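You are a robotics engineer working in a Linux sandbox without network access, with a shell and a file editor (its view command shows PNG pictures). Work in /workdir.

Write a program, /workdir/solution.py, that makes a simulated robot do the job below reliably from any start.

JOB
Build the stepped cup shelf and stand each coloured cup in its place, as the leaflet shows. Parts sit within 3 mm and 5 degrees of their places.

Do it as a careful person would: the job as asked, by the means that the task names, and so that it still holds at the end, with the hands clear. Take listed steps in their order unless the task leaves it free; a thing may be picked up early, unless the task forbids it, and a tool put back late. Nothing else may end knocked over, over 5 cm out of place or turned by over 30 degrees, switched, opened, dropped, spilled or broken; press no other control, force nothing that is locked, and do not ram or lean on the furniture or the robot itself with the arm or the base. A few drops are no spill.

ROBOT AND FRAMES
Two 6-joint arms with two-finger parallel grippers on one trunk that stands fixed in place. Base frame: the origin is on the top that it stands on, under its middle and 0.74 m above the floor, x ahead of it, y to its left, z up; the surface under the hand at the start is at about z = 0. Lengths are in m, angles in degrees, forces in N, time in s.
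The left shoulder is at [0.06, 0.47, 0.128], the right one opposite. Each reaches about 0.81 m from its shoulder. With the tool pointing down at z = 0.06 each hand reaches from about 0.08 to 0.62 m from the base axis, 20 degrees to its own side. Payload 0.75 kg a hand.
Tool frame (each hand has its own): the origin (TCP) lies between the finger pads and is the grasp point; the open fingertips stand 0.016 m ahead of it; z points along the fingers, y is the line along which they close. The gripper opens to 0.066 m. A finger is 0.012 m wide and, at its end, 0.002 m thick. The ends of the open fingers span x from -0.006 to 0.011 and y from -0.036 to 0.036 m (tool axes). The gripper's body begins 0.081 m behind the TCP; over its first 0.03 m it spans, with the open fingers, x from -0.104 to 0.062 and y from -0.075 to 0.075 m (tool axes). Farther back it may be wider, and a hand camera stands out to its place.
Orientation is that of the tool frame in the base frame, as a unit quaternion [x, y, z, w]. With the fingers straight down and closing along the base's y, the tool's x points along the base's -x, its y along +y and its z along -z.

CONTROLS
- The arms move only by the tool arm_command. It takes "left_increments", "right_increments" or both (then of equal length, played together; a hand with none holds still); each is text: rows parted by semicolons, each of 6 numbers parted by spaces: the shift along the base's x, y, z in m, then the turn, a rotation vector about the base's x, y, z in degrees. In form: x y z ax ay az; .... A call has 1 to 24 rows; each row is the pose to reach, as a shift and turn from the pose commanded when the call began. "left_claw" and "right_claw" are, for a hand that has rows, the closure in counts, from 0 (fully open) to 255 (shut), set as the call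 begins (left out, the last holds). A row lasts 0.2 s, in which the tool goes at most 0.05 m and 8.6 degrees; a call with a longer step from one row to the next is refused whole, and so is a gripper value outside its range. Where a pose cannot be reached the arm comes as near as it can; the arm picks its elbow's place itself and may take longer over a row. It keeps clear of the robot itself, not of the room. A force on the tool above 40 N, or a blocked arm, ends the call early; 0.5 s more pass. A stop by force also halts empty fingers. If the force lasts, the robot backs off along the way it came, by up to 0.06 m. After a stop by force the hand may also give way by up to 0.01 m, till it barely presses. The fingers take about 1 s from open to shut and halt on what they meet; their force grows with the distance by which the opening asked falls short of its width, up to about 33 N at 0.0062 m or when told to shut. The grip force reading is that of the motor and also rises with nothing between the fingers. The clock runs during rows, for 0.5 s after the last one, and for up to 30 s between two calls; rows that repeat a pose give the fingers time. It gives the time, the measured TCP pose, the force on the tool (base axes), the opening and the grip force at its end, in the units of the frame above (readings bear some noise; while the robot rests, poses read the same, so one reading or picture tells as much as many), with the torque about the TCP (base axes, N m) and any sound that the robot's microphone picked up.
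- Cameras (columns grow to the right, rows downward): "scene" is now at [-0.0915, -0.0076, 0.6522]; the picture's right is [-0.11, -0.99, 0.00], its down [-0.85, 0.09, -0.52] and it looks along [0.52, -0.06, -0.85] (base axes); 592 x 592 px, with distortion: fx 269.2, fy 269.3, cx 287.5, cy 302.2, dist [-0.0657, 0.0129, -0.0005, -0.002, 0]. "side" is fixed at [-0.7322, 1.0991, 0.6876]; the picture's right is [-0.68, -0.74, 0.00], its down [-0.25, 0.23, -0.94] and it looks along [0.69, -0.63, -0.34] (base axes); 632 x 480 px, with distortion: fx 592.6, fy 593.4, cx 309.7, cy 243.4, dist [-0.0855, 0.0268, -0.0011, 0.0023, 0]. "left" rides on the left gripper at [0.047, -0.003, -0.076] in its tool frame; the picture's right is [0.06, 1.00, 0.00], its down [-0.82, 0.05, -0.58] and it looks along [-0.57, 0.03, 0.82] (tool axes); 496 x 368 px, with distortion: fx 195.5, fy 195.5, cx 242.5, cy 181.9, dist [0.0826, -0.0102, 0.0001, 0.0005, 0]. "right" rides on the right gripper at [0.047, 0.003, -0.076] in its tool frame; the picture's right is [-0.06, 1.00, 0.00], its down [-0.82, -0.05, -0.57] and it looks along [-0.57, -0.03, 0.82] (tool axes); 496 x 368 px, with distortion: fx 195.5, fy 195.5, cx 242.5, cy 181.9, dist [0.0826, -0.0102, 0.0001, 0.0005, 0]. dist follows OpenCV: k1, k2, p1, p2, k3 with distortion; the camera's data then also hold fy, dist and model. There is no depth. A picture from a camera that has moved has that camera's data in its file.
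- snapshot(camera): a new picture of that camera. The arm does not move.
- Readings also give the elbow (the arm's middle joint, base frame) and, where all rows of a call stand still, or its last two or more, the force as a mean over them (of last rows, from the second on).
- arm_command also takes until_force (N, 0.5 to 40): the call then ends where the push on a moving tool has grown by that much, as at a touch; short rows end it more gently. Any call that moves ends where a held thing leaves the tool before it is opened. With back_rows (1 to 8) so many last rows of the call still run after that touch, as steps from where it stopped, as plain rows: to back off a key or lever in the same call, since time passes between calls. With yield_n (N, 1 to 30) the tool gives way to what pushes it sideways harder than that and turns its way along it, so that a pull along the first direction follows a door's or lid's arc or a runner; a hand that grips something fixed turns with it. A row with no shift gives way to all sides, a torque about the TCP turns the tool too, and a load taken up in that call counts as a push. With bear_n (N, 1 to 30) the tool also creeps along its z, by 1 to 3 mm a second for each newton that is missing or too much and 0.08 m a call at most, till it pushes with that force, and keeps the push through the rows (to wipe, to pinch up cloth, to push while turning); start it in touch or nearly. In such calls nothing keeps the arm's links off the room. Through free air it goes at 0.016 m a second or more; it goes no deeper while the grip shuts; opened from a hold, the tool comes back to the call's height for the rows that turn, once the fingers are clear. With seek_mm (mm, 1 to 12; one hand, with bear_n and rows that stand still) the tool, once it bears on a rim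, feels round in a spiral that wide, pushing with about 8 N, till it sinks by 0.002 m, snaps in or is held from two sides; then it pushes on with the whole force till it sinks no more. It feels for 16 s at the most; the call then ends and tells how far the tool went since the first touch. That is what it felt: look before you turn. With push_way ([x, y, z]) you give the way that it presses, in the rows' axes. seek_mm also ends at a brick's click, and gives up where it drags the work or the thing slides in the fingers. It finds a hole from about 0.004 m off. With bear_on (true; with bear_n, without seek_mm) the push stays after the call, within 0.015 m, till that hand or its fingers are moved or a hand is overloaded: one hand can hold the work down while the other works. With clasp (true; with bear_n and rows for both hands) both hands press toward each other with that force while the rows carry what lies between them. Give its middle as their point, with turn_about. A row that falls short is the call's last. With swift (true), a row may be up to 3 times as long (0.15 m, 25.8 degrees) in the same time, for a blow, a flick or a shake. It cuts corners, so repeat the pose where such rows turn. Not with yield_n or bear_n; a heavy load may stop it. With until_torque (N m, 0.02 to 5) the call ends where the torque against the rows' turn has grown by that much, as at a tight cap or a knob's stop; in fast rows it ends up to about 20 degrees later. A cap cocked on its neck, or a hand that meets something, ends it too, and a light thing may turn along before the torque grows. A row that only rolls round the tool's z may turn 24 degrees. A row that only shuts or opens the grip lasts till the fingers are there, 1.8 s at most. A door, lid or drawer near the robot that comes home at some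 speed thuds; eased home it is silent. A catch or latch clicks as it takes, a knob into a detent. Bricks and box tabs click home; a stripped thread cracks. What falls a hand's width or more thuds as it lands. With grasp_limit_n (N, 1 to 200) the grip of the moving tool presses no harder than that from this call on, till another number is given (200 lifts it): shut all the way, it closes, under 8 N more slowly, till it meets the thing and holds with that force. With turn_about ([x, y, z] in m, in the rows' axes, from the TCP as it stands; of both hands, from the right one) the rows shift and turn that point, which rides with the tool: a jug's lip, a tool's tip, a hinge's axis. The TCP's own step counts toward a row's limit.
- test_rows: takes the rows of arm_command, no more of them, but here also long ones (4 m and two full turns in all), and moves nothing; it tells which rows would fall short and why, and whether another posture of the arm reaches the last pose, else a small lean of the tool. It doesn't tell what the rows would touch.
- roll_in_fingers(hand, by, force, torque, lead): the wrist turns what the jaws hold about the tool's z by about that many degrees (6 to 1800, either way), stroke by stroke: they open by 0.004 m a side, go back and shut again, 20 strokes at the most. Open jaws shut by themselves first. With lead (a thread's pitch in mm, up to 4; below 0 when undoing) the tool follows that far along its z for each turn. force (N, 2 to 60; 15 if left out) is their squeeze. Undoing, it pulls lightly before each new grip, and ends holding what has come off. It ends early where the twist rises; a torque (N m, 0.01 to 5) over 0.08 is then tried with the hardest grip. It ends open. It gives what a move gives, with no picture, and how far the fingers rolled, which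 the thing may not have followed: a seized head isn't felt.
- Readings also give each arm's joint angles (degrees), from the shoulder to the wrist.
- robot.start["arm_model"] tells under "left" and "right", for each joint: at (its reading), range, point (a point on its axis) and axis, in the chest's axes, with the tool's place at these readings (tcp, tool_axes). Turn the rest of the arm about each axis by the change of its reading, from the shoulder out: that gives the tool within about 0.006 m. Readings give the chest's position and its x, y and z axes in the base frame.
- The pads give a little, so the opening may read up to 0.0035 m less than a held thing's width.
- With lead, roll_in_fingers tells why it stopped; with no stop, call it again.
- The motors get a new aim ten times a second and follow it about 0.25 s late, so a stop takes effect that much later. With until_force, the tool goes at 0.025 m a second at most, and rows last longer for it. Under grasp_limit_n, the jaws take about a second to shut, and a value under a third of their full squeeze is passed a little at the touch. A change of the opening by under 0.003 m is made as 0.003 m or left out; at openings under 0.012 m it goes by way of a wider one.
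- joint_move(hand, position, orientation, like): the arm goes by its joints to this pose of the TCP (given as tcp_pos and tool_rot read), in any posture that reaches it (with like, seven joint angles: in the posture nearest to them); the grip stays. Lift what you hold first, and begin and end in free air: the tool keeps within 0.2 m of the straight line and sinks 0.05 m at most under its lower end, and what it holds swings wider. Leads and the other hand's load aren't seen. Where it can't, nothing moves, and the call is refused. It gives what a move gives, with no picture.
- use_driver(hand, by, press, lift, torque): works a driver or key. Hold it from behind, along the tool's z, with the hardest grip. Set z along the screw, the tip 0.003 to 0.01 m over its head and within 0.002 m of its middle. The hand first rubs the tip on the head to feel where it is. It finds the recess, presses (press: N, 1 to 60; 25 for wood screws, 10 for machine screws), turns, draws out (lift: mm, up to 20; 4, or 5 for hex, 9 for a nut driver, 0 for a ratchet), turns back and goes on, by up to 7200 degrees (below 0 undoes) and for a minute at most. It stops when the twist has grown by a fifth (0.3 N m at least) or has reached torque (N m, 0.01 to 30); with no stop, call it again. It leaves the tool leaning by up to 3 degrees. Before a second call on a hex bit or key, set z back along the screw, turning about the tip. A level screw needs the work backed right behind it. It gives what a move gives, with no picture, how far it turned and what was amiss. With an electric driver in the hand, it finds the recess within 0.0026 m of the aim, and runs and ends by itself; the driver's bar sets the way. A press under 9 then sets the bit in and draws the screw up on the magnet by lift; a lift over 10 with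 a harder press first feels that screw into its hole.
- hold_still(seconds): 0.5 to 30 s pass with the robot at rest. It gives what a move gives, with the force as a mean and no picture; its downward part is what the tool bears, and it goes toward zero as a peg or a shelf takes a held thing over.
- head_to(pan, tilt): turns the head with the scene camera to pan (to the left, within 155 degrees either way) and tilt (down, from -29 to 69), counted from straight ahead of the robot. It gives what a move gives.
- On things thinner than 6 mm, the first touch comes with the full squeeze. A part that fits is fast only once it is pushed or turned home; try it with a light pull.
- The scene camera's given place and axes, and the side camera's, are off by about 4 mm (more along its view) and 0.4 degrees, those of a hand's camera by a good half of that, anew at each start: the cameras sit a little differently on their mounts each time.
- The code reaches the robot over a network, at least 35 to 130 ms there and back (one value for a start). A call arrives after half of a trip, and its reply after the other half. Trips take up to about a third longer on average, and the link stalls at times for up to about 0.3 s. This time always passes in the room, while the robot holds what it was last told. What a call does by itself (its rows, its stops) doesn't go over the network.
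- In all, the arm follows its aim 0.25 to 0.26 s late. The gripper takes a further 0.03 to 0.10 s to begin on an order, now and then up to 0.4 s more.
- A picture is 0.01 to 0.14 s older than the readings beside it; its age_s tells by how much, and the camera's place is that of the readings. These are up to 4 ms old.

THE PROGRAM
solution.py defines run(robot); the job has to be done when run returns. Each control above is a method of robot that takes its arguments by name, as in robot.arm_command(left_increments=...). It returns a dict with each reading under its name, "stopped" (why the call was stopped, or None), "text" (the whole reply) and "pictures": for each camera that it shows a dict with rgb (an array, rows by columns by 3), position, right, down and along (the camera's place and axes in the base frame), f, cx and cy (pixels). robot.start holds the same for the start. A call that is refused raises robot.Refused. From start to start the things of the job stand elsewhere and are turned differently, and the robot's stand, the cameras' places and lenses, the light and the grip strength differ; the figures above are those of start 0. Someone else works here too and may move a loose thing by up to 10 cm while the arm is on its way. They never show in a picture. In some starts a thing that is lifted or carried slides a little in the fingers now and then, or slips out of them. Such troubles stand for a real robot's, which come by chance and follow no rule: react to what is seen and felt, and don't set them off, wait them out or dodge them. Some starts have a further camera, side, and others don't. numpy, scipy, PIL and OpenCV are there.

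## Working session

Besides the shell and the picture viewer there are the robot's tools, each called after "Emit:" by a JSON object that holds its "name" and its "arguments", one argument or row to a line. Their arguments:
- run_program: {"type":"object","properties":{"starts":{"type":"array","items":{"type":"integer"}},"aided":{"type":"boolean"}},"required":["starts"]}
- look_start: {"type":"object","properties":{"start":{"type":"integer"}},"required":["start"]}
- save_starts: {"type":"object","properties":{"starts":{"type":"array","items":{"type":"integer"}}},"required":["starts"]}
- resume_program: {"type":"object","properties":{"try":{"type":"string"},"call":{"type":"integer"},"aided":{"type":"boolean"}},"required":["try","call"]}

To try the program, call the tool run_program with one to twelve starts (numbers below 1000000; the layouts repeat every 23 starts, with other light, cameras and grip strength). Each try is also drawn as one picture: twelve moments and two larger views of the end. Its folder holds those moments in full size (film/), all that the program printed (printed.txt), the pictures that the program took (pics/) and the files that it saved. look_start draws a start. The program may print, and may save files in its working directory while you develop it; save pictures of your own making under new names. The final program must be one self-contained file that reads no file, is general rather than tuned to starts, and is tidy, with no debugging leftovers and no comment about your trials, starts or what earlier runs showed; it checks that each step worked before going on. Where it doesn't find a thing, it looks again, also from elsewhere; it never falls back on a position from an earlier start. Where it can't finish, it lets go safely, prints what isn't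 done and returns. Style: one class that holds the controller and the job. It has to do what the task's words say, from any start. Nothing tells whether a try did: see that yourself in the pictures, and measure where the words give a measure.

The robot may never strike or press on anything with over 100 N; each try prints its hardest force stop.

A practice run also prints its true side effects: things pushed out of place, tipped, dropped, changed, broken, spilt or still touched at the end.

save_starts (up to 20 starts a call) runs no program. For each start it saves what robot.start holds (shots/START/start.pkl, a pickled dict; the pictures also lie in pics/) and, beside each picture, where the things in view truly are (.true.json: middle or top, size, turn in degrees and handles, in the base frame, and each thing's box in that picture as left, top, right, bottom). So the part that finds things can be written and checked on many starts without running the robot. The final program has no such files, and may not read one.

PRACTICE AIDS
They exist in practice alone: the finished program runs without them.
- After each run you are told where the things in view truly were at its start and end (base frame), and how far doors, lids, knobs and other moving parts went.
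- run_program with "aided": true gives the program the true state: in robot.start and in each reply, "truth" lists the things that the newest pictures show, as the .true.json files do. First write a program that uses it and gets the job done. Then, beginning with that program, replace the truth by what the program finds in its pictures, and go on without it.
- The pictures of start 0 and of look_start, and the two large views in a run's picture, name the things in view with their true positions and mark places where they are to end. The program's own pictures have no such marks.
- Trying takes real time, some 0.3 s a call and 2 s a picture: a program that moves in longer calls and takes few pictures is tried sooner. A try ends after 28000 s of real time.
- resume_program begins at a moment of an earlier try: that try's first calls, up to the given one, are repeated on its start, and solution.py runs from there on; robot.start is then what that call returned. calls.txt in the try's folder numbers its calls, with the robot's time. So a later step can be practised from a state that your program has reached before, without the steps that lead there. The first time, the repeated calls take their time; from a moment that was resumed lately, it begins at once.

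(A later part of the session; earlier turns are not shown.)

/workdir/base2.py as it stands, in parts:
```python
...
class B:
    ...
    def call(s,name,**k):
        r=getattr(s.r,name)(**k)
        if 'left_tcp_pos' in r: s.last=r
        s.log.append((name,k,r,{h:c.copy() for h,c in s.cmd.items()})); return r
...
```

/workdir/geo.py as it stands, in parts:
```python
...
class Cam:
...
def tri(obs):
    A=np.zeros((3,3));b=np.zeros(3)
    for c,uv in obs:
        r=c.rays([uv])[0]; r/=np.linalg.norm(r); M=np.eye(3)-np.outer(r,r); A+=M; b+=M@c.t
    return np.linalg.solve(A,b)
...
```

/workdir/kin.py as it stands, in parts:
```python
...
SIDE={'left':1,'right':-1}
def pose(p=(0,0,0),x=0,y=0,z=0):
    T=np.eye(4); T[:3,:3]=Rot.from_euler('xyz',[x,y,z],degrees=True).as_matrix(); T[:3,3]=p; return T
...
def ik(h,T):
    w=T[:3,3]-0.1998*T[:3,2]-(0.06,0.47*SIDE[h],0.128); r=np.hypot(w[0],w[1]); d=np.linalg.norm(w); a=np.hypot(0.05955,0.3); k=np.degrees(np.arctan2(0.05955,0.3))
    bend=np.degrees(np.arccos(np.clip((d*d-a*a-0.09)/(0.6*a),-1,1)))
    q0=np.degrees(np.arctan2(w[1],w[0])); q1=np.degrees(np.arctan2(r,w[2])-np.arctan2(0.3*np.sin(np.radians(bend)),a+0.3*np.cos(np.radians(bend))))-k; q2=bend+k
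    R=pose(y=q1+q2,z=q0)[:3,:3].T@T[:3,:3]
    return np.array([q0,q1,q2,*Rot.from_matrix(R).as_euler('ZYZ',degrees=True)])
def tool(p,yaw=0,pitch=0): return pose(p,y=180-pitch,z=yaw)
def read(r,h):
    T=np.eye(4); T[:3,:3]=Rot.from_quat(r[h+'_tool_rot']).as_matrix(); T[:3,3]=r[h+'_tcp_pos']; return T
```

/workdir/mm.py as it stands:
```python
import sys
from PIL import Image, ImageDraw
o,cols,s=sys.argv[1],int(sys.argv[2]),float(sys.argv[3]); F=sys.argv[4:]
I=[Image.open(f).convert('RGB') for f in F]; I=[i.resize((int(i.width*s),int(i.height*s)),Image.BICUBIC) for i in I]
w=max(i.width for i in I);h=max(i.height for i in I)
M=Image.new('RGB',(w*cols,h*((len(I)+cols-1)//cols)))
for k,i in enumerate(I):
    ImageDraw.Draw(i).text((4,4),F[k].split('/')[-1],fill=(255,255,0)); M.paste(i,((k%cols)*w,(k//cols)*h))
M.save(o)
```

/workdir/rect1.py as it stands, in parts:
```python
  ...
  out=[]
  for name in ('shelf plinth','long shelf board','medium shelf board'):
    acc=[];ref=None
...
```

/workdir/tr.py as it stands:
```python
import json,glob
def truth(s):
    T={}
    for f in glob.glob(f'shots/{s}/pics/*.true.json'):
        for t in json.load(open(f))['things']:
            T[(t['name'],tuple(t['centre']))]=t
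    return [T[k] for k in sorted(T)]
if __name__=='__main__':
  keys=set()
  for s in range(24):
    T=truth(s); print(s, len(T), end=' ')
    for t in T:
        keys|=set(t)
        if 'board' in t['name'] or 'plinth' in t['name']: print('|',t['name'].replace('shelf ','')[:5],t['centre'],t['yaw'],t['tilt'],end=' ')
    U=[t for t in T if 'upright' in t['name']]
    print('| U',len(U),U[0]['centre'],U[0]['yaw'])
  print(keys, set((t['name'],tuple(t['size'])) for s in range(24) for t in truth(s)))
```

```bash
cd /workdir; python3 - <<'E'
from geo import *
from kin import *
st,log=pickle.load(open('runs/006_start18/log.pkl','rb'))
L=[l for l in log if l[0]=='arm_command'][-192:]
np.set_printoptions(precision=2,linewidth=250)
for j in range(6):
    Q=np.array([ik('left',read(l[2],'left')) for l in L[32*j:32*j+32]]); C=np.array([ik('left',l[3]['left']) for l in L[32*j:32*j+32]])
    print(j,C[0,j]); print((C-Q)[:,j]); print('  others',(C-Q)[0],(C-Q)[-1])
E
python3 -c "import matplotlib; print(matplotlib.__version__)"; cd runs/006_start18/pics; ls *.png | tr '\n' ' '; python3 /workdir/mm.py /workdir/v/a.png 3 1.25 $(ls *_right.png | sed -n '2p;4p;6p') $(ls *_left.png | sed -n '2p;4p;6p')
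```

```text
0 -72.60145877993412
[-0.35 -0.19 -0.23 -0.16 -0.25 -0.14 -0.16 -0.19 -0.4  -0.6  -0.82 -1.02 -0.88 -0.9  -0.85 -0.62 -0.58 -0.76 -0.74 -0.7  -0.68 -0.8  -0.84 -0.9  -0.76 -0.56 -0.37 -0.23 -0.26 -0.32 -0.31 -0.18]
  others [-0.35 -0.06  0.93  1.36 -1.73 -0.62] [-0.18 -0.12  0.29  1.32 -1.69 -0.73]
1 17.314881544072378
[ 0.16  0.3   0.48  0.43  0.66  0.35  0.49  0.6   0.33  0.21 -0.02 -0.24 -0.41 -0.61 -0.77 -0.95 -0.95 -0.84 -0.89 -1.05 -1.07 -1.01 -0.86 -1.03 -0.83 -0.59 -0.43 -0.14 -0.03  0.2   0.44  0.34]
  others [-0.32  0.16  0.23  1.37 -1.56 -0.72] [-0.52  0.34  0.53  1.25 -1.52 -0.9 ]
2 84.11379819382184
[ 0.73  0.62  0.64  0.73  0.75  0.71  0.79  0.85  0.51  0.42  0.14 -0.02  0.28  0.37  0.45  0.47  0.48  0.35 -0.02  0.13 -0.04  0.13  0.28  0.55  0.77  0.96  0.89  0.9   1.03  0.96  0.83  1.09]
  others [-0.52  0.32  0.73  1.25 -1.5  -0.9 ] [-0.64 -0.02  1.09  1.46 -1.62 -0.97]
3 0.5000000000000214
[1.65 1.47 1.55 1.8  1.62 1.5  1.37 1.77 1.22 1.18 1.26 1.38 1.25 1.11 1.19 1.31 1.23 1.04 1.22 1.13 1.1  1.18 1.14 1.06 1.51 1.49 1.47 1.45 1.48 1.77 1.85 1.63]
  others [-0.6  -0.08  1.15  1.65 -1.78 -0.95] [-0.62 -0.08  0.4   1.63 -1.69 -0.75]
4 79.47132026210562
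[-1.42 -1.18 -1.36 -1.45 -1.45 -1.34 -1.23 -1.28 -1.78 -1.78 -1.48 -1.88 -1.87 -1.92 -1.94 -1.92 -1.71 -1.62 -1.43 -1.74 -2.02 -1.95 -1.8  -1.92 -1.47 -1.06 -1.43 -1.21 -1.19 -1.62 -1.1  -0.83]
  others [-0.6  -0.05  0.4   1.47 -1.42 -0.7 ] [-0.62 -0.08  0.36  1.46 -0.83 -0.73]
5 17.69854122006588
[-0.34 -0.46 -0.44 -0.32 -0.91 -0.57 -0.34 -0.47 -0.94 -1.15 -1.29 -1.09 -1.12 -0.96 -1.13 -0.99 -1.02 -1.36 -1.21 -1.08 -1.3  -0.99 -0.93 -1.09 -0.65 -0.47  0.04 -0.37 -0.4  -0.17 -0.7  -0.48]
  others [-0.6  -0.12  0.42  1.31 -1.06 -0.34] [-0.58 -0.09  0.51  1.31 -1.43 -0.48]
000_left.png 000_right.png 000_scene.png 000_side.png 005_right.png 007_right.png 009_right.png 011_right.png 014_right.png 016_right.png 023_left.png 024_scene.png 025_side.png 027_left.png 029_left.png 031_left.png 034_left.png 035_scene.png 036_side.png 038_left.png 039_scene.png 040_side.png 078_left.png 116_left.png 154_left.png 190_left.png 227_left.png 262_left.png Traceback (most recent call last):
  File "<string>", line 1, in <module>
    import matplotlib; print(matplotlib.__version__)
    ^^^^^^^^^^^^^^^^^
ModuleNotFoundError: No module named 'matplotlib'
```

View /workdir/v/a.png

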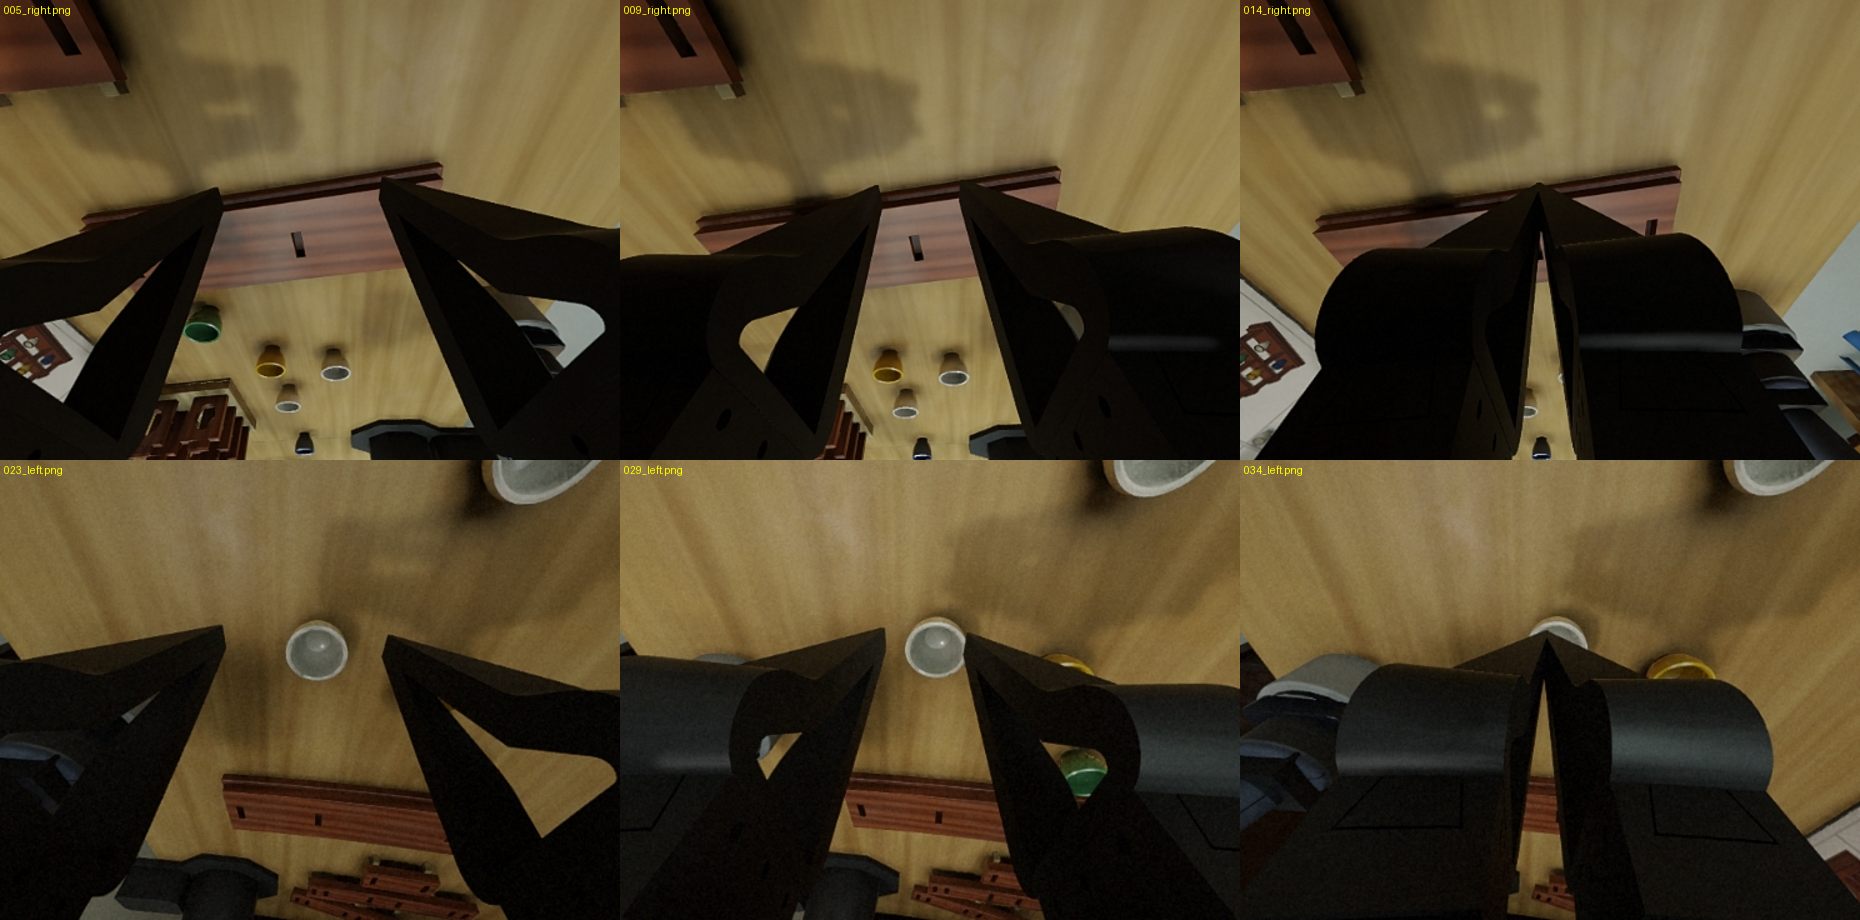

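```bash
cd /workdir; cat > fing.py <<'E'
from geo import *
from kin import *
st,log=pickle.load(open('runs/006_start18/log.pkl','rb'))
V=[]
for i,(n,k,r,c) in enumerate(log[:40]):
    if n=='snapshot' and k['camera'] in SIDE:
        h=k['camera']; p=r['pictures'][h]; last=[l[2] for l in log[:i] if l[0]=='arm_command'][-1]; T=read(last,h); cam=Cam(p)
        cam.t=T[:3,:3].T@(cam.t-T[:3,3]); cam.R=T[:3,:3].T@cam.R; V.append((h,last[h+'_width'],cam))
if __name__=='__main__':
  # tip corners, right camera (picked on the 1.25x montage)
  def T(obs,side):
    o=[]
    for k,uv in obs:
        h,w,c=V[k]; import copy; c=copy.copy(c); c.t=c.t-[0,side*w/2,0]; o.append((c,np.array(uv)/1.25))
    return tri(o)*1000
  print(V[0][2].t,V[0][2].R,V[6][2].t,V[6][2].R)
  print(T([(0,(218,187)),(2,(878-620,185))],-1),T([(0,(382,177)),(2,(961-620,180))],1))
  print(T([(0,(223,208)),(2,(882-620,206))],-1),T([(0,(379,199)),(2,(959-620,202))],1))
  A=np.array([(-7,0,17),(7,0,17),(7,3,17),(-7,3,17),(20,0,-45),(20,42,-45),(-20,0,-45),(-20,42,-45),(-20,3,-75),(-20,40,-75)])/1000
  B=np.array([(27,3,-52),(27,32,-52),(22,3,-43),(22,32,-43),(27,3,-62),(27,32,-62),(0,3,-78),(0,34,-78),(0,3,-43),(0,32,-43)])/1000
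  out=[]
  for k in (0,1,2,6,7,10):
    h,w,c=V[k]; im=(255*(c.rgb/255.)**0.5).astype(np.uint8)
    for s in (-1,1):
      for P,col in((A,(255,0,0)),(B,(0,255,0))):
        Q=(P+[0,w/2,0])*[1,s,1]; n=(Q-c.t)@c.R; uv=n[:,:2]/n[:,2:]*c.K[0,0]+c.K[:2,2]
        cv2.polylines(im,[cv2.convexHull(uv.astype(np.int32))],True,col,1)
    mx,my=cv2.initUndistortRectifyMap(c.K,c.d,None,c.K,(496,368),cv2.CV_32FC1)
    u=cv2.remap((255*(c.rgb/255.)**0.5).astype(np.uint8),mx,my,cv2.INTER_LINEAR); m=(im==(255,0,0)).all(2)|(im==(0,255,0)).all(2); u[m]=im[m]
    out.append(u)
  cv2.imwrite('v/a.png',np.vstack([np.hstack(out[:3]),np.hstack(out[3:])])[:,:,::-1])
E
python3 fing.py
```

```text
[ 0.0468  0.0024 -0.0762] [[-0.0621 -0.8173 -0.5729]
 [ 0.9981 -0.0517 -0.0344]
 [-0.0015 -0.5739  0.8189]] [ 0.0482 -0.003  -0.0756] [[ 0.0578 -0.8155 -0.5759]
 [ 0.9983  0.0471  0.0334]
 [-0.0001 -0.5769  0.8168]]
[ 3.7417 -2.7104 17.9693] [ 4.3749 -1.2657 16.9217]
[-4.6621 -1.9861 14.9543] [-3.8943 -2.2498 13.6947]
```

View /workdir/v/a.png

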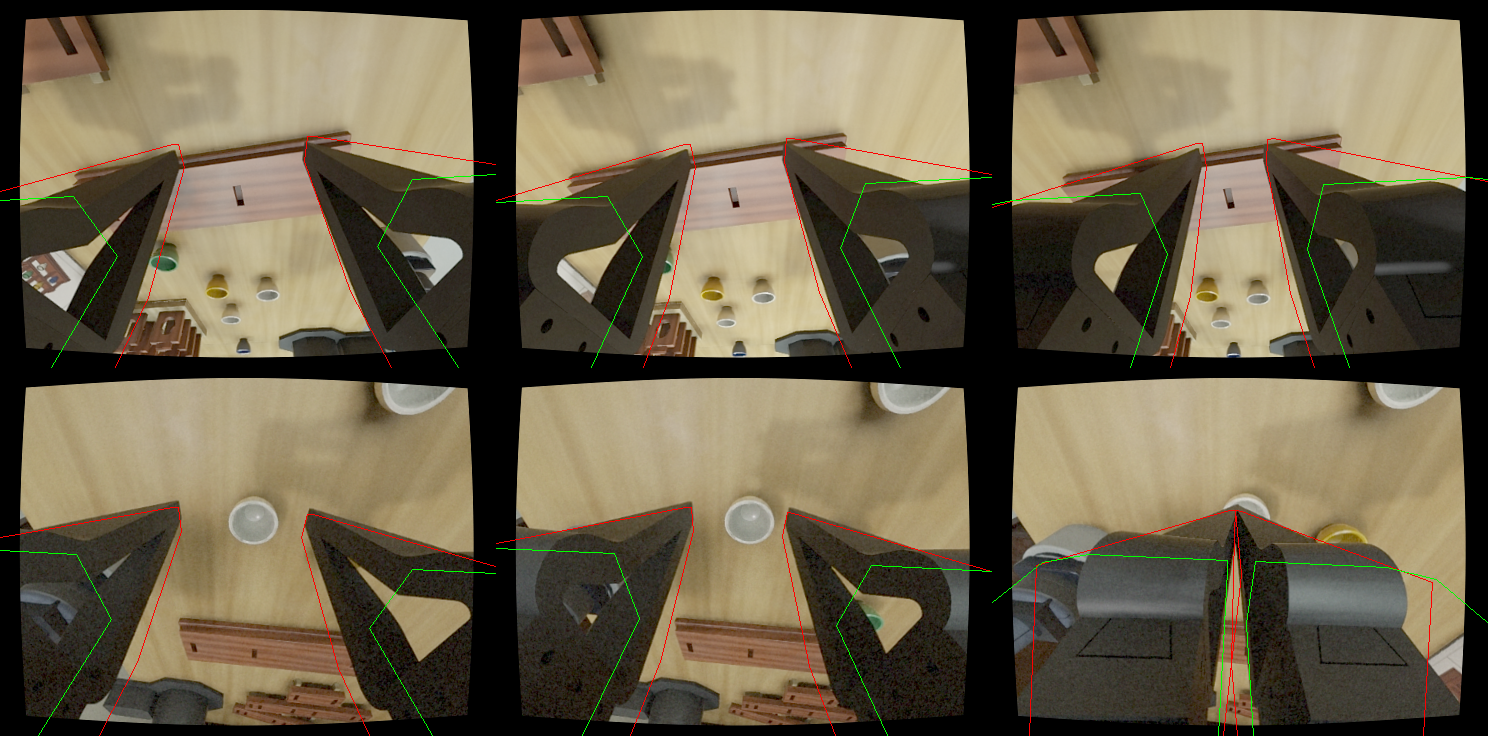

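```bash
cd /workdir; cat > fit.py <<'E'
import numpy as np, cv2
from types import SimpleNamespace as NS
from scipy.spatial import cKDTree
from scipy.spatial.transform import Rotation as Rot
from kin import *
inv=np.linalg.inv
def moved(T,P): return P@T[:3,:3].T+T[:3,3]
def twist(d):
    T=np.eye(4); T[:3,:3]=Rot.from_rotvec(d[3:],degrees=True).as_matrix(); T[:3,3]=np.asarray(d[:3])/1000; return T
def untwist(T): return np.r_[T[:3,3]*1000,Rot.from_matrix(T[:3,:3]).as_rotvec(degrees=True)]

DIM=dict(top=(300,94),step=10,slot=(9,31),body=60,tenon=(8,30),hole=15,cupr=21.5,cupi=18.5,
   plinth=(-132,-30,132),long=(-132,-110,-30,20,110,132),medium=(-110,-88,-8,20,110),short=(-40,40),shortL=106)
def shape(boxes,slots=(),rings=(),lines=(),slot=(9,31)):
    """mm in, m out. boxes: (size, z of middle); slots: (x,z); rings: (centre,radius,axis)"""
    L=[(a,b,0) for a,b in lines]
    for size,z in boxes:
        h=np.array(size)/2
        for ax in range(3):
            for s in (-1,1):
                for t in (-1,1):
                    c=np.roll([0,s,t],ax)*h+[0,0,z]; e=np.eye(3)[ax]*h[ax]; L.append((c-e,c+e,0))
    for x,z in slots:
        C=[np.array([x+a*slot[0]/2,b*slot[1]/2,z]) for a,b in ((-1,-1),(1,-1),(1,1),(-1,1))][::1 if z>0 else -1]
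        L+=[(C[i-1],C[i],1) for i in range(4)]
    P,D,E,S=[],[],[],[]
    for i,(a,b,s) in enumerate(L):
        a,b=np.array(a,float),np.array(b,float); l=np.linalg.norm(b-a); u=np.arange(1.5,l-1.4,1.0); u+=(l-u[-1]-u[0])/2
        P.append(a+np.outer(u/l,b-a)); D.append(np.tile((b-a)/l,(len(u),1))); E.append(np.full(len(u),i)); S.append(np.full(len(u),s))
    for i,(c,r,ax) in enumerate(rings):
        a=np.linspace(0,2*np.pi,96,endpoint=False)
        P.append(c+r*np.roll(np.c_[0*a,np.cos(a),np.sin(a)],ax,1)); D.append(np.roll(np.c_[0*a,-np.sin(a),np.cos(a)],ax,1)); E.append(np.full(96,len(L)+i)); S.append(np.zeros(96,int))
    return NS(boxes=[(np.array([0,0,z])/1000,np.array(s)/2000) for s,z in boxes],pts=np.vstack(P)/1000,tan=np.vstack(D),edge=np.concatenate(E),slot=np.concatenate(S))
def shapes(D=DIM):
    S={}
    S['plinth']=shape([((310,104,D['step']),D['step']/2-12),((*D['top'],24-D['step']),D['step']/2)],[(x,12) for x in D['plinth']],slot=D['slot'])
    for k,l in (('long',290),('medium',246),('short',D['shortL'])):
        S[k]=shape([((l,58,12),0)],[(x,z) for x in D[k] for z in (6,-6)],slot=D['slot'])
    t=39-D['body']/2
    S['upright']=shape([((12,58,D['body']),0)]+[((*D['tenon'],t-1.5),s*(D['body']/2+t/2-0.75)) for s in (1,-1)],rings=[((s*6,0,0),D['hole'],0) for s in (1,-1)])
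    return S
SH=shapes()
FINGER=[np.array([(-8,-1,19),(8,-1,19),(8,4,19),(-8,4,19),(22,-1,-45),(22,42,-45),(-20,-1,-45),(-20,42,-45),(-20,2,-75),(-20,40,-75)])/1000,
        np.array([(30,3,-52),(30,30,-52),(26,3,-43),(26,30,-43),(30,3,-62),(30,30,-62),(0,3,-78),(0,32,-78),(0,3,-43),(0,30,-43)])/1000]
def make_view(pic):
    K=np.array([[pic['f'],0,pic['cx']],[0,pic.get('fy',pic['f']),pic['cy']],[0,0,1.]]); T=np.eye(4)
    T[:3,:3]=Rot.from_matrix(np.array([pic['right'],pic['down'],pic['along']]).T).as_matrix(); T[:3,3]=pic['position']
    im=cv2.GaussianBlur(pic['rgb'].astype(np.float32),(0,0),0.7)
    gx,gy=(cv2.Sobel(im,-1,a,1-a,scale=0.125) for a in (1,0))
    free=np.zeros(im.shape[:2],np.uint8); free[3:-3,3:-3]=1
    return NS(rgb=pic['rgb'],im=im,gx=gx,gy=gy,K=K,dist=np.array(pic.get('dist',[0]*5),float),T=T,free=free)
def lens(v,C):
    n=C[:,:2]/np.maximum(C[:,2:],1e-3); r=np.minimum((n*n).sum(1),3.0); k1,k2,p1,p2,k3=v.dist; x,y=n.T
    g=1+r*(k1+r*(k2+r*k3))
    return np.c_[(x*g+2*p1*x*y+p2*(r+2*x*x))*v.K[0,0]+v.K[0,2],(y*g+p1*(r+2*y*y)+2*p2*x*y)*v.K[1,1]+v.K[1,2]]
def project(v,P): return lens(v,moved(inv(v.T),P))
def rays(v,uv):
    n=cv2.undistortPoints(np.asarray(uv,float).reshape(-1,1,2),v.K,v.dist).reshape(-1,2)
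    return np.c_[n,np.ones(len(n))]@v.T[:3,:3].T
def mask_fingers(v,mount,width):
    for s in (-1,1):
        for P in FINGER:
            C=moved(inv(mount),(P+[0,width/2,0])*[1,s,1]); n=(C[:,:2]/C[:,2:]).astype(np.float32); H=cv2.convexHull(n)[:,0]
            n=np.vstack([np.linspace(a,b,12) for a,b in zip(H,np.roll(H,-1,0))])
            cv2.fillPoly(v.free,[lens(v,np.c_[n,np.ones(len(n))]).round().astype(np.int32)],0)
def hits(origin,D,parts,poses,shrink=0.0):
    """nearest hit along origin+t*D"""
    best=np.full(len(D),np.inf)
    for p,T in zip(parts,poses):
        o=(origin-T[:3,3])@T[:3,:3]; d=D@T[:3,:3]; d=np.where(np.abs(d)<1e-9,1e-9,d)
        for c,h in SH[p.kind].boxes:
            a=(c-h+shrink-o)/d; b=(c+h-shrink-o)/d; t0=np.minimum(a,b).max(1); t1=np.maximum(a,b).min(1)
            best=np.where((t0<t1)&(t0>0),np.minimum(best,t0),best)
    return best
def sample(img,uv): 
    return cv2.remap(img,uv[...,0].astype(np.float32),uv[...,1].astype(np.float32),cv2.INTER_LINEAR,borderMode=cv2.BORDER_REPLICATE)
def outline(v,parts,poses,gap=4):
    out=[]; H,W=v.free.shape; eye=v.T[:3,3]
    for i,(p,T) in enumerate(zip(parts,poses)):
        S=SH[p.kind]; P=moved(T,S.pts); uv=project(v,P); ij=uv.round().astype(int)
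        k=np.flatnonzero((ij>=0).all(1)&(ij<(W,H)).all(1)&((P-eye)@v.T[:3,2]>0.02)); k=k[v.free[ij[k,1],ij[k,0]]>0]
        t=project(v,P[k]+1e-4*S.tan[k]@T[:3,:3].T)-uv[k]; step=np.linalg.norm(t,axis=1)*10; run=np.cumsum(step)
        keep=np.floor(run/gap)!=np.floor((run-step)/gap); k=k[keep]; t=t[keep]
        out.append(np.c_[P[k],uv[k],np.c_[t[:,1],-t[:,0]]/np.linalg.norm(t,axis=1)[:,None],np.full(len(k),i),S.edge[k],S.slot[k],k])
    A=np.vstack(out); A=A[hits(eye,A[:,:3]-eye,parts,poses,0.0003)>1]
    o=NS(P=A[:,:3],uv=A[:,3:5],n=A[:,5:7],part=A[:,7].astype(int),edge=A[:,8].astype(int),slot=A[:,9]>0,idx=A[:,10].astype(int))
    if not len(A): o.rim=o.w=np.zeros(0); return o
    a,b=(np.isfinite(hits(eye,rays(v,o.uv+s*0.7*o.n),parts,poses)) for s in (1,-1))
    o.rim=a.astype(int)-b
    o.w=np.ones(len(A)); i,j=cKDTree(o.uv).query_pairs(3.6,output_type='ndarray').T
    d=np.abs(((o.uv[i]-o.uv[j])*o.n[i]).sum(1))
    close=(np.abs((o.n[i]*o.n[j]).sum(1))>0.9)&(d<2.8)&(d>0.3)&((o.edge[i]!=o.edge[j])|(o.part[i]!=o.part[j]))
    o.w[i[close]]=o.w[j[close]]=0.3
    return o
def steps(v,o,reach,keep=5):
    s=np.arange(-reach-2,reach+3.); uv=o.uv[:,None]+s[None,:,None]*o.n[:,None]; t=o.n[:,None,::-1]*[1,-1]
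    im,gx,gy=(sum(sample(a,uv+k*t) for k in (-1.2,0,1.2))/3 for a in (v.im,v.gx,v.gy))
    nx,ny=o.n[:,0,None,None],o.n[:,1,None,None]
    g=np.linalg.norm(gx*nx+gy*ny,axis=2); across=np.linalg.norm(gx*ny-gy*nx,axis=2)
    a,b,c=g[:,1:-3],g[:,2:-2],g[:,3:-1]
    e=np.maximum(b-across[:,2:-2]-0.8,0)/(im[:,2:-2].mean(2)+25); e=e/(e+0.05)
    hue=(im[...,0]+im[...,2]-2*im[...,1])/(im.sum(2)+30); dh=hue[:,4:]-hue[:,:-4]; dr=np.log(im[:,4:,0]+10)-np.log(im[:,:-4,0]+10)
    e*=np.where(o.rim[:,None]!=0,np.clip(0.3+o.rim[:,None]*dh/0.08,0.1,1),np.where(o.slot[:,None],np.clip(0.4-dr/0.2,0.15,1),0.8))
    e*=(b>=a)&(b>c)&(sample(v.free,uv[:,2:-2])>0)
    at=s[2:-2]+0.5*(a-c)/np.minimum(a-2*b+c,-1e-6)
    k=np.argsort(-e,axis=1)[:,:keep]
    return np.take_along_axis(at,k,1),np.take_along_axis(e,k,1)
def fit(v,parts,blocks,reach=(12,4,3),starts=60,seed=0):
    """blocks: (members, frame, sigma[mm,deg]), inner blocks first"""
    rng=np.random.default_rng(seed); sig=np.concatenate([b[2] for b in blocks]).astype(float); use=np.flatnonzero(sig>0); x=np.zeros(len(use))
    member=np.array([[any(p is m for m in b[0]) for b in blocks] for p in parts])
    def shifts(x):
        d=np.zeros(len(sig)); d[use]=x*sig[use]
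        return [b[1]@twist(d[6*j:6*j+6])@inv(b[1]) for j,b in enumerate(blocks)]
    def placed(x):
        G=shifts(x); out=[]
        for p,m in zip(parts,member):
            T=p.T
            for j in np.flatnonzero(m): T=G[j]@T
            out.append(T)
        return out
    for n,r in enumerate(reach):
        o=outline(v,parts,placed(x),4 if r<8 else 6)
        if len(o.P)<5: return None
        at,e=steps(v,o,r); e=e*o.w[:,None]
        g=np.stack([((project(v,o.P+1e-4*a)-o.uv)*o.n).sum(1)*10 for a in np.eye(3)],1)
        J=np.hstack([np.c_[g@b[1][:3,:3],np.cross(o.P-b[1][:3,3],g)@b[1][:3,:3]*17.4533]*member[o.part,j][:,None] for j,b in enumerate(blocks)])[:,use]*sig[use]
        X=np.tile(x,(starts if n==0 else 1,1))
        if n==0: X[1:]+=rng.normal(size=X[1:].shape)*rng.uniform(0.3,1.5,(len(X)-1,1))
        for s in np.geomspace(max(r/3.5,1.0),0.7,10 if n==0 else 6):
            res=at[None]-((X-x)@J.T)[:,:,None]; w=e*np.exp(-0.5*(res/s)**2); tot=w.sum(2)+1e-9
            aim=(w*at).sum(2)/tot; wi=w.max(2)/(s*s)
            A=np.einsum('sn,ni,nj->sij',wi,J,J,optimize=True)+np.eye(len(x))
            X=np.linalg.solve(A,((wi*(aim+J@x))@J)[...,None])[...,0]
        res=at[None]-((X-x)@J.T)[:,:,None]; w=e*np.exp(-0.5*res**2); score=w.max(2).sum(1)-0.5*(X*X).sum(1); k=score.argmax(); x=X[k]
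    kk=w[k].argmax(1); o.res=res[k][np.arange(len(kk)),kk]; o.good=w[k].max(1)/o.w; o.J=J
    cov=np.zeros((len(sig),len(sig))); cov[np.ix_(use,use)]=inv(A[k])*np.outer(sig[use],sig[use]); d=np.zeros(len(sig)); d[use]=x*sig[use]
    return NS(G=shifts(x),poses=placed(x),o=o,score=score[k],d=d.reshape(-1,6),sd=np.sqrt(np.diag(cov)).reshape(-1,6),cov=cov,
              match=[o.good[o.part==i].mean() if (o.part==i).any() else 0 for i in range(len(parts))],count=np.bincount(o.part,minlength=len(parts)))
def draw(v,o,s=2,gamma=0.7):
    im=cv2.resize((255*(v.rgb/255.)**gamma).astype(np.uint8),None,fx=s,fy=s,interpolation=cv2.INTER_CUBIC)
    for i,p in enumerate(o.uv):
        g=o.good[i] if hasattr(o,'good') else 1
        cv2.circle(im,tuple(((p+0.5)*s*4-2).round().astype(int)),4,(0,255,0) if g>0.25 else (0,120,255),-1,cv2.LINE_AA,2)
    return im[:,:,::-1].copy()
def sheet(I,cols,f):
    I=I+[0*I[0]]*(-len(I)%cols); cv2.imwrite(f,np.vstack([np.hstack(I[i:i+cols]) for i in range(0,len(I),cols)]))
E
cat > t1.py <<'E'
from fit import *
import pickle,time
from tr import truth
np.set_printoptions(precision=2,suppress=True,linewidth=200)
def world(s):
    P=[]
    for t in truth(s):
        k={'shelf plinth':'plinth','long shelf board':'long','medium shelf board':'medium','shelf upright':'upright'}.get(t['name'])
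        if k and not t['tilt']: P.append(NS(kind=k,T=pose(t['centre'],z=t['yaw'])))
    return P
def views(run):
    st,log=pickle.load(open(f'runs/{run}/log.pkl','rb')); last=st
    for n,k,r,c in log:
        if 'left_tcp_pos' in r: last=r
        if n=='snapshot' and k['camera'] in SIDE:
            h=k['camera']; v=make_view(r['pictures'][h]); v.tool=read(last,h); v.h=h; v.mount=inv(v.tool)@v.T; mask_fingers(v,v.mount,last[h+'_width']); v.last=last; yield v
if __name__=='__main__':
  P=world(18); I=[]; keep=[]
  for i,v in enumerate(list(views('005_start18'))+list(views('006_start18'))):
    if v.tool[2,2]>-0.8: continue
    t=time.time(); W=v.tool@pose((0,0,-0.1))
    f=fit(v,P,[(P,W,[6,6,6,3,3,3])],reach=(40,10,4,3),starts=150)
    if f is None: continue
    true=inv(f.G[0])@v.tool; e=true@inv(v.tool)
    print(i,v.h[0],ik(v.h,v.tool).round(),'dp',(true-v.tool)[:3,3]*1000,'dr',untwist(e)[3:],'sd',f.sd[0],'m %.2f n %d t %.1f'%(f.o.good.mean(),len(f.o.good),time.time()-t))
    I.append(draw(v,f.o,1)); cv2.putText(I[-1],str(i),(5,20),0,0.6,(0,255,255))
  sheet(I[:16],4,'v/a.png')
E
python3 t1.py
```

```text
10 r [47. 16. 83. -0. 82. 46.] dp [-4.27  2.88 -0.84] dr [ 0.62 -0.87 -1.85] sd [1.81 0.75 0.55 0.17 0.41 0.08] m 0.64 n 228 t 0.1
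11 r [51. 12. 84. 15. 98. 51.] dp [-3.73  3.66 -0.07] dr [-0.27 -0.77 -1.99] sd [1.01 0.46 0.4  0.08 0.19 0.05] m 0.65 n 365 t 0.1
12 r [ 59.   7. 106.  -0.  67.  60.] dp [-4.69  3.55 -1.32] dr [ 0.59 -0.95 -1.92] sd [0.29 1.11 0.17 0.34 0.09 0.07] m 0.69 n 243 t 0.1
13 r [ 67.   5. 114.  -1.  62.  67.] dp [-4.36  3.88 -0.98] dr [ 0.53 -0.68 -1.97] sd [0.26 1.04 0.17 0.34 0.07 0.06] m 0.67 n 245 t 0.1
14 r [ 73.   4. 119.  -1.  57.  73.] dp [-4.97  3.85 -0.85] dr [ 0.82 -0.59 -1.96] sd [0.13 0.53 0.12 0.2  0.05 0.04] m 0.70 n 321 t 0.1
15 r [ 59.   4. 100.   1.  77. -31.] dp [-3.72 -1.99 -0.65] dr [ 0.69 -0.6  -2.14] sd [0.2  0.48 0.11 0.09 0.05 0.02] m 0.54 n 820 t 0.2
16 r [ 62.  18. 100.   1.  64. -28.] dp [-4.41  0.17 -4.78] dr [ 0.73 -0.66 -2.07] sd [0.28 0.81 1.09 0.24 0.13 0.09] m 0.58 n 200 t 0.1
17 r [ 56.   5. 119.  -2.  59. 146.] dp [ 0.86  4.74 -0.78] dr [ 0.35 -1.04 -1.75] sd [0.11 0.28 0.19 0.1  0.05 0.04] m 0.65 n 248 t 0.1
18 r [ 24.   4. 115.   0.  61.  24.] dp [-3.72  2.87 -1.29] dr [-0.39 -1.   -1.69] sd [0.23 0.26 0.06 0.06 0.07 0.06] m 0.50 n 394 t 0.1
19 r [ 22.   1. 105. -17.  84. -64.] dp [-1.38 -2.51  0.65] dr [ 0.17 -0.97 -1.29] sd [0.22 0.51 0.22 0.1  0.05 0.06] m 0.62 n 378 t 0.1
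20 r [ 12.   1. 118.   0.  61.  11.] dp [-3.58  2.02  0.48] dr [ 0.19 -0.65 -1.49] sd [0.35 1.6  0.29 0.57 0.13 0.06] m 0.70 n 232 t 0.1
21 r [ 16. -17. 137.   0.  60.  16.] dp [-3.48  1.59 -0.49] dr [ 0.21 -0.92 -1.51] sd [0.18 0.46 0.16 0.16 0.06 0.04] m 0.74 n 307 t 0.1
22 r [-10.  -7. 127.   1.  60. -11.] dp [-3.08 -0.1  -1.73] dr [ 0.76 -0.81 -1.51] sd [0.79 0.7  1.24 0.37 0.23 0.15] m 0.69 n 144 t 0.1
23 r [  7. -11. 118. -19.  79. -78.] dp [-1.57 -2.13  3.21] dr [-0.69 -1.2  -1.38] sd [0.29 0.79 0.72 0.12 0.11 0.15] m 0.60 n 312 t 0.1
30 l [-12.   2. 105.  10.  76. -23.] dp [ 0.37 -6.24  4.96] dr [-1.98  1.73 -0.2 ] sd [0.57 0.38 0.41 0.09 0.16 0.1 ] m 0.44 n 299 t 0.1
31 l [  3.  -5. 118.  -1.  58.  87.] dp [ 0.02 -2.12  5.96] dr [-3.01 -0.41  0.24] sd [0.41 0.42 0.35 0.09 0.04 0.07] m 0.45 n 674 t 0.2
32 l [ -7.  -6. 118.   1.  59.  75.] dp [-0.69 -2.92  5.59] dr [-3.13  0.31  0.16] sd [0.31 0.35 0.32 0.09 0.04 0.05] m 0.45 n 764 t 0.2
33 l [ -28.   16.   90.   -4.   85. -125.] dp [ 0.09 -1.79  6.34] dr [-4.44  1.94  0.01] sd [0.21 0.39 0.16 0.14 0.07 0.04] m 0.51 n 705 t 0.2
34 l [-38.  -0. 119.   9.  69. -50.] dp [-3.23 -4.04  4.08] dr [-3.01  2.36  0.81] sd [0.39 0.42 0.41 0.17 0.17 0.06] m 0.51 n 460 t 0.1
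35 l [-53.  15.  99.   7.  76. -62.] dp [-2.56 -2.47  4.65] dr [-2.65  3.    0.34] sd [0.35 0.32 0.34 0.12 0.12 0.06] m 0.48 n 678 t 0.2
36 l [-66.  -0. 120.  12.  63. -19.] dp [-4.63 -0.49 -0.11] dr [-1.94  2.91  0.41] sd [0.65 1.11 0.68 0.17 0.16 0.12] m 0.56 n 150 t 0.1
37 r [ 56. -15. 126.   1.  68. -34.] dp [-2.84 -3.91  4.96] dr [-0.18 -0.15 -1.67] sd [0.39 0.87 0.78 0.19 0.14 0.06] m 0.54 n 379 t 0.1
38 r [ 56. -14. 126.   1.  69. -34.] dp [-2.75 -3.9   4.97] dr [-0.21 -0.23 -1.71] sd [0.45 1.04 0.84 0.24 0.15 0.07] m 0.64 n 241 t 0.1
39 r [ 56. -14. 126.   1.  69. -34.] dp [-1.66 -3.93  4.05] dr [ 0.01  0.23 -1.62] sd [0.64 1.25 1.02 0.28 0.23 0.11] m 0.69 n 144 t 0.1
40 r [ 56. -14. 126.   1.  69. -34.] dp [-0.15 -1.31 -0.65] dr [ 0.51 -0.05 -0.74] sd [1.3  1.26 0.75 0.25 0.37 0.14] m 0.55 n 141 t 0.1
41 r [ 56. -14. 126.   1.  68. -34.] dp [1.26 0.19 8.39] dr [-1.71 -0.75 -0.99] sd [3.21 4.75 1.53 0.8  0.77 0.39] m 0.47 n 158 t 0.1
42 r [ 56. -14. 126.   1.  68. -34.] dp [-2.67 -3.95  5.13] dr [-0.21 -0.12 -1.6 ] sd [0.38 0.88 0.77 0.19 0.14 0.06] m 0.58 n 333 t 0.1
43 l [-69.   7. 106.  -1.  69.  21.] dp [ 4.41  6.89 13.47] dr [-1.39  3.65 -0.89] sd [1.35 1.87 1.55 0.13 0.12 0.19] m 0.59 n 324 t 0.1
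44 l [-69.   7. 106.  -1.  69.  21.] dp [-1.2   2.46 10.01] dr [-1.56  3.15 -0.33] sd [1.19 1.54 1.37 0.14 0.12 0.16] m 0.58 n 273 t 0.1
45 l [-69.   7. 106.  -2.  68.  22.] dp [-3.25  8.36 15.87] dr [-1.11  2.06  2.01] sd [1.9  5.59 2.36 0.31 0.2  0.5 ] m 0.52 n 178 t 0.1
46 l [-69.   7. 106.  -2.  68.  22.] dp [-4.84  4.5  11.2 ] dr [-1.56  3.06  0.07] sd [2.52 2.62 3.01 0.62 0.28 0.19] m 0.61 n 84 t 0.0
48 l [-69.   7. 106.  -2.  68.  22.] dp [ 4.21  6.96 13.77] dr [-1.32  3.63 -0.86] sd [1.35 1.83 1.54 0.13 0.12 0.19] m 0.59 n 329 t 0.1
49 l [-73.  17.  84.  -1.  81.  18.] dp [-1.39  1.74 11.56] dr [-1.25  3.46 -1.  ] sd [0.7  1.32 1.3  0.16 0.14 0.14] m 0.61 n 285 t 0.1
50 l [-72.  17.  83.  -1.  80.  18.] dp [-1.86  1.72 11.15] dr [-1.3   3.36 -0.98] sd [0.66 1.32 1.27 0.16 0.14 0.14] m 0.62 n 282 t 0.1
51 l [-72.  17.  83.  -1.  81.  18.] dp [-2.25  1.17 10.44] dr [-1.38  3.35 -0.96] sd [0.64 1.26 1.23 0.16 0.14 0.13] m 0.62 n 284 t 0.1
52 l [-72.  17.  84.  -2.  81.  18.] dp [-1.73  1.98 11.2 ] dr [-1.28  3.47 -0.96] sd [0.68 1.3  1.27 0.16 0.14 0.13] m 0.62 n 285 t 0.1
53 l [-72.  17.  84.  -1.  80.  18.] dp [-1.77  1.79 11.46] dr [-1.25  3.37 -0.95] sd [0.65 1.28 1.25 0.16 0.14 0.13] m 0.62 n 284 t 0.1
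54 l [-72.  17.  83.  -1.  80.  18.] dp [-1.25  2.14 11.57] dr [-1.29  3.48 -0.99] sd [0.68 1.37 1.31 0.16 0.14 0.14] m 0.61 n 290 t 0.1
```

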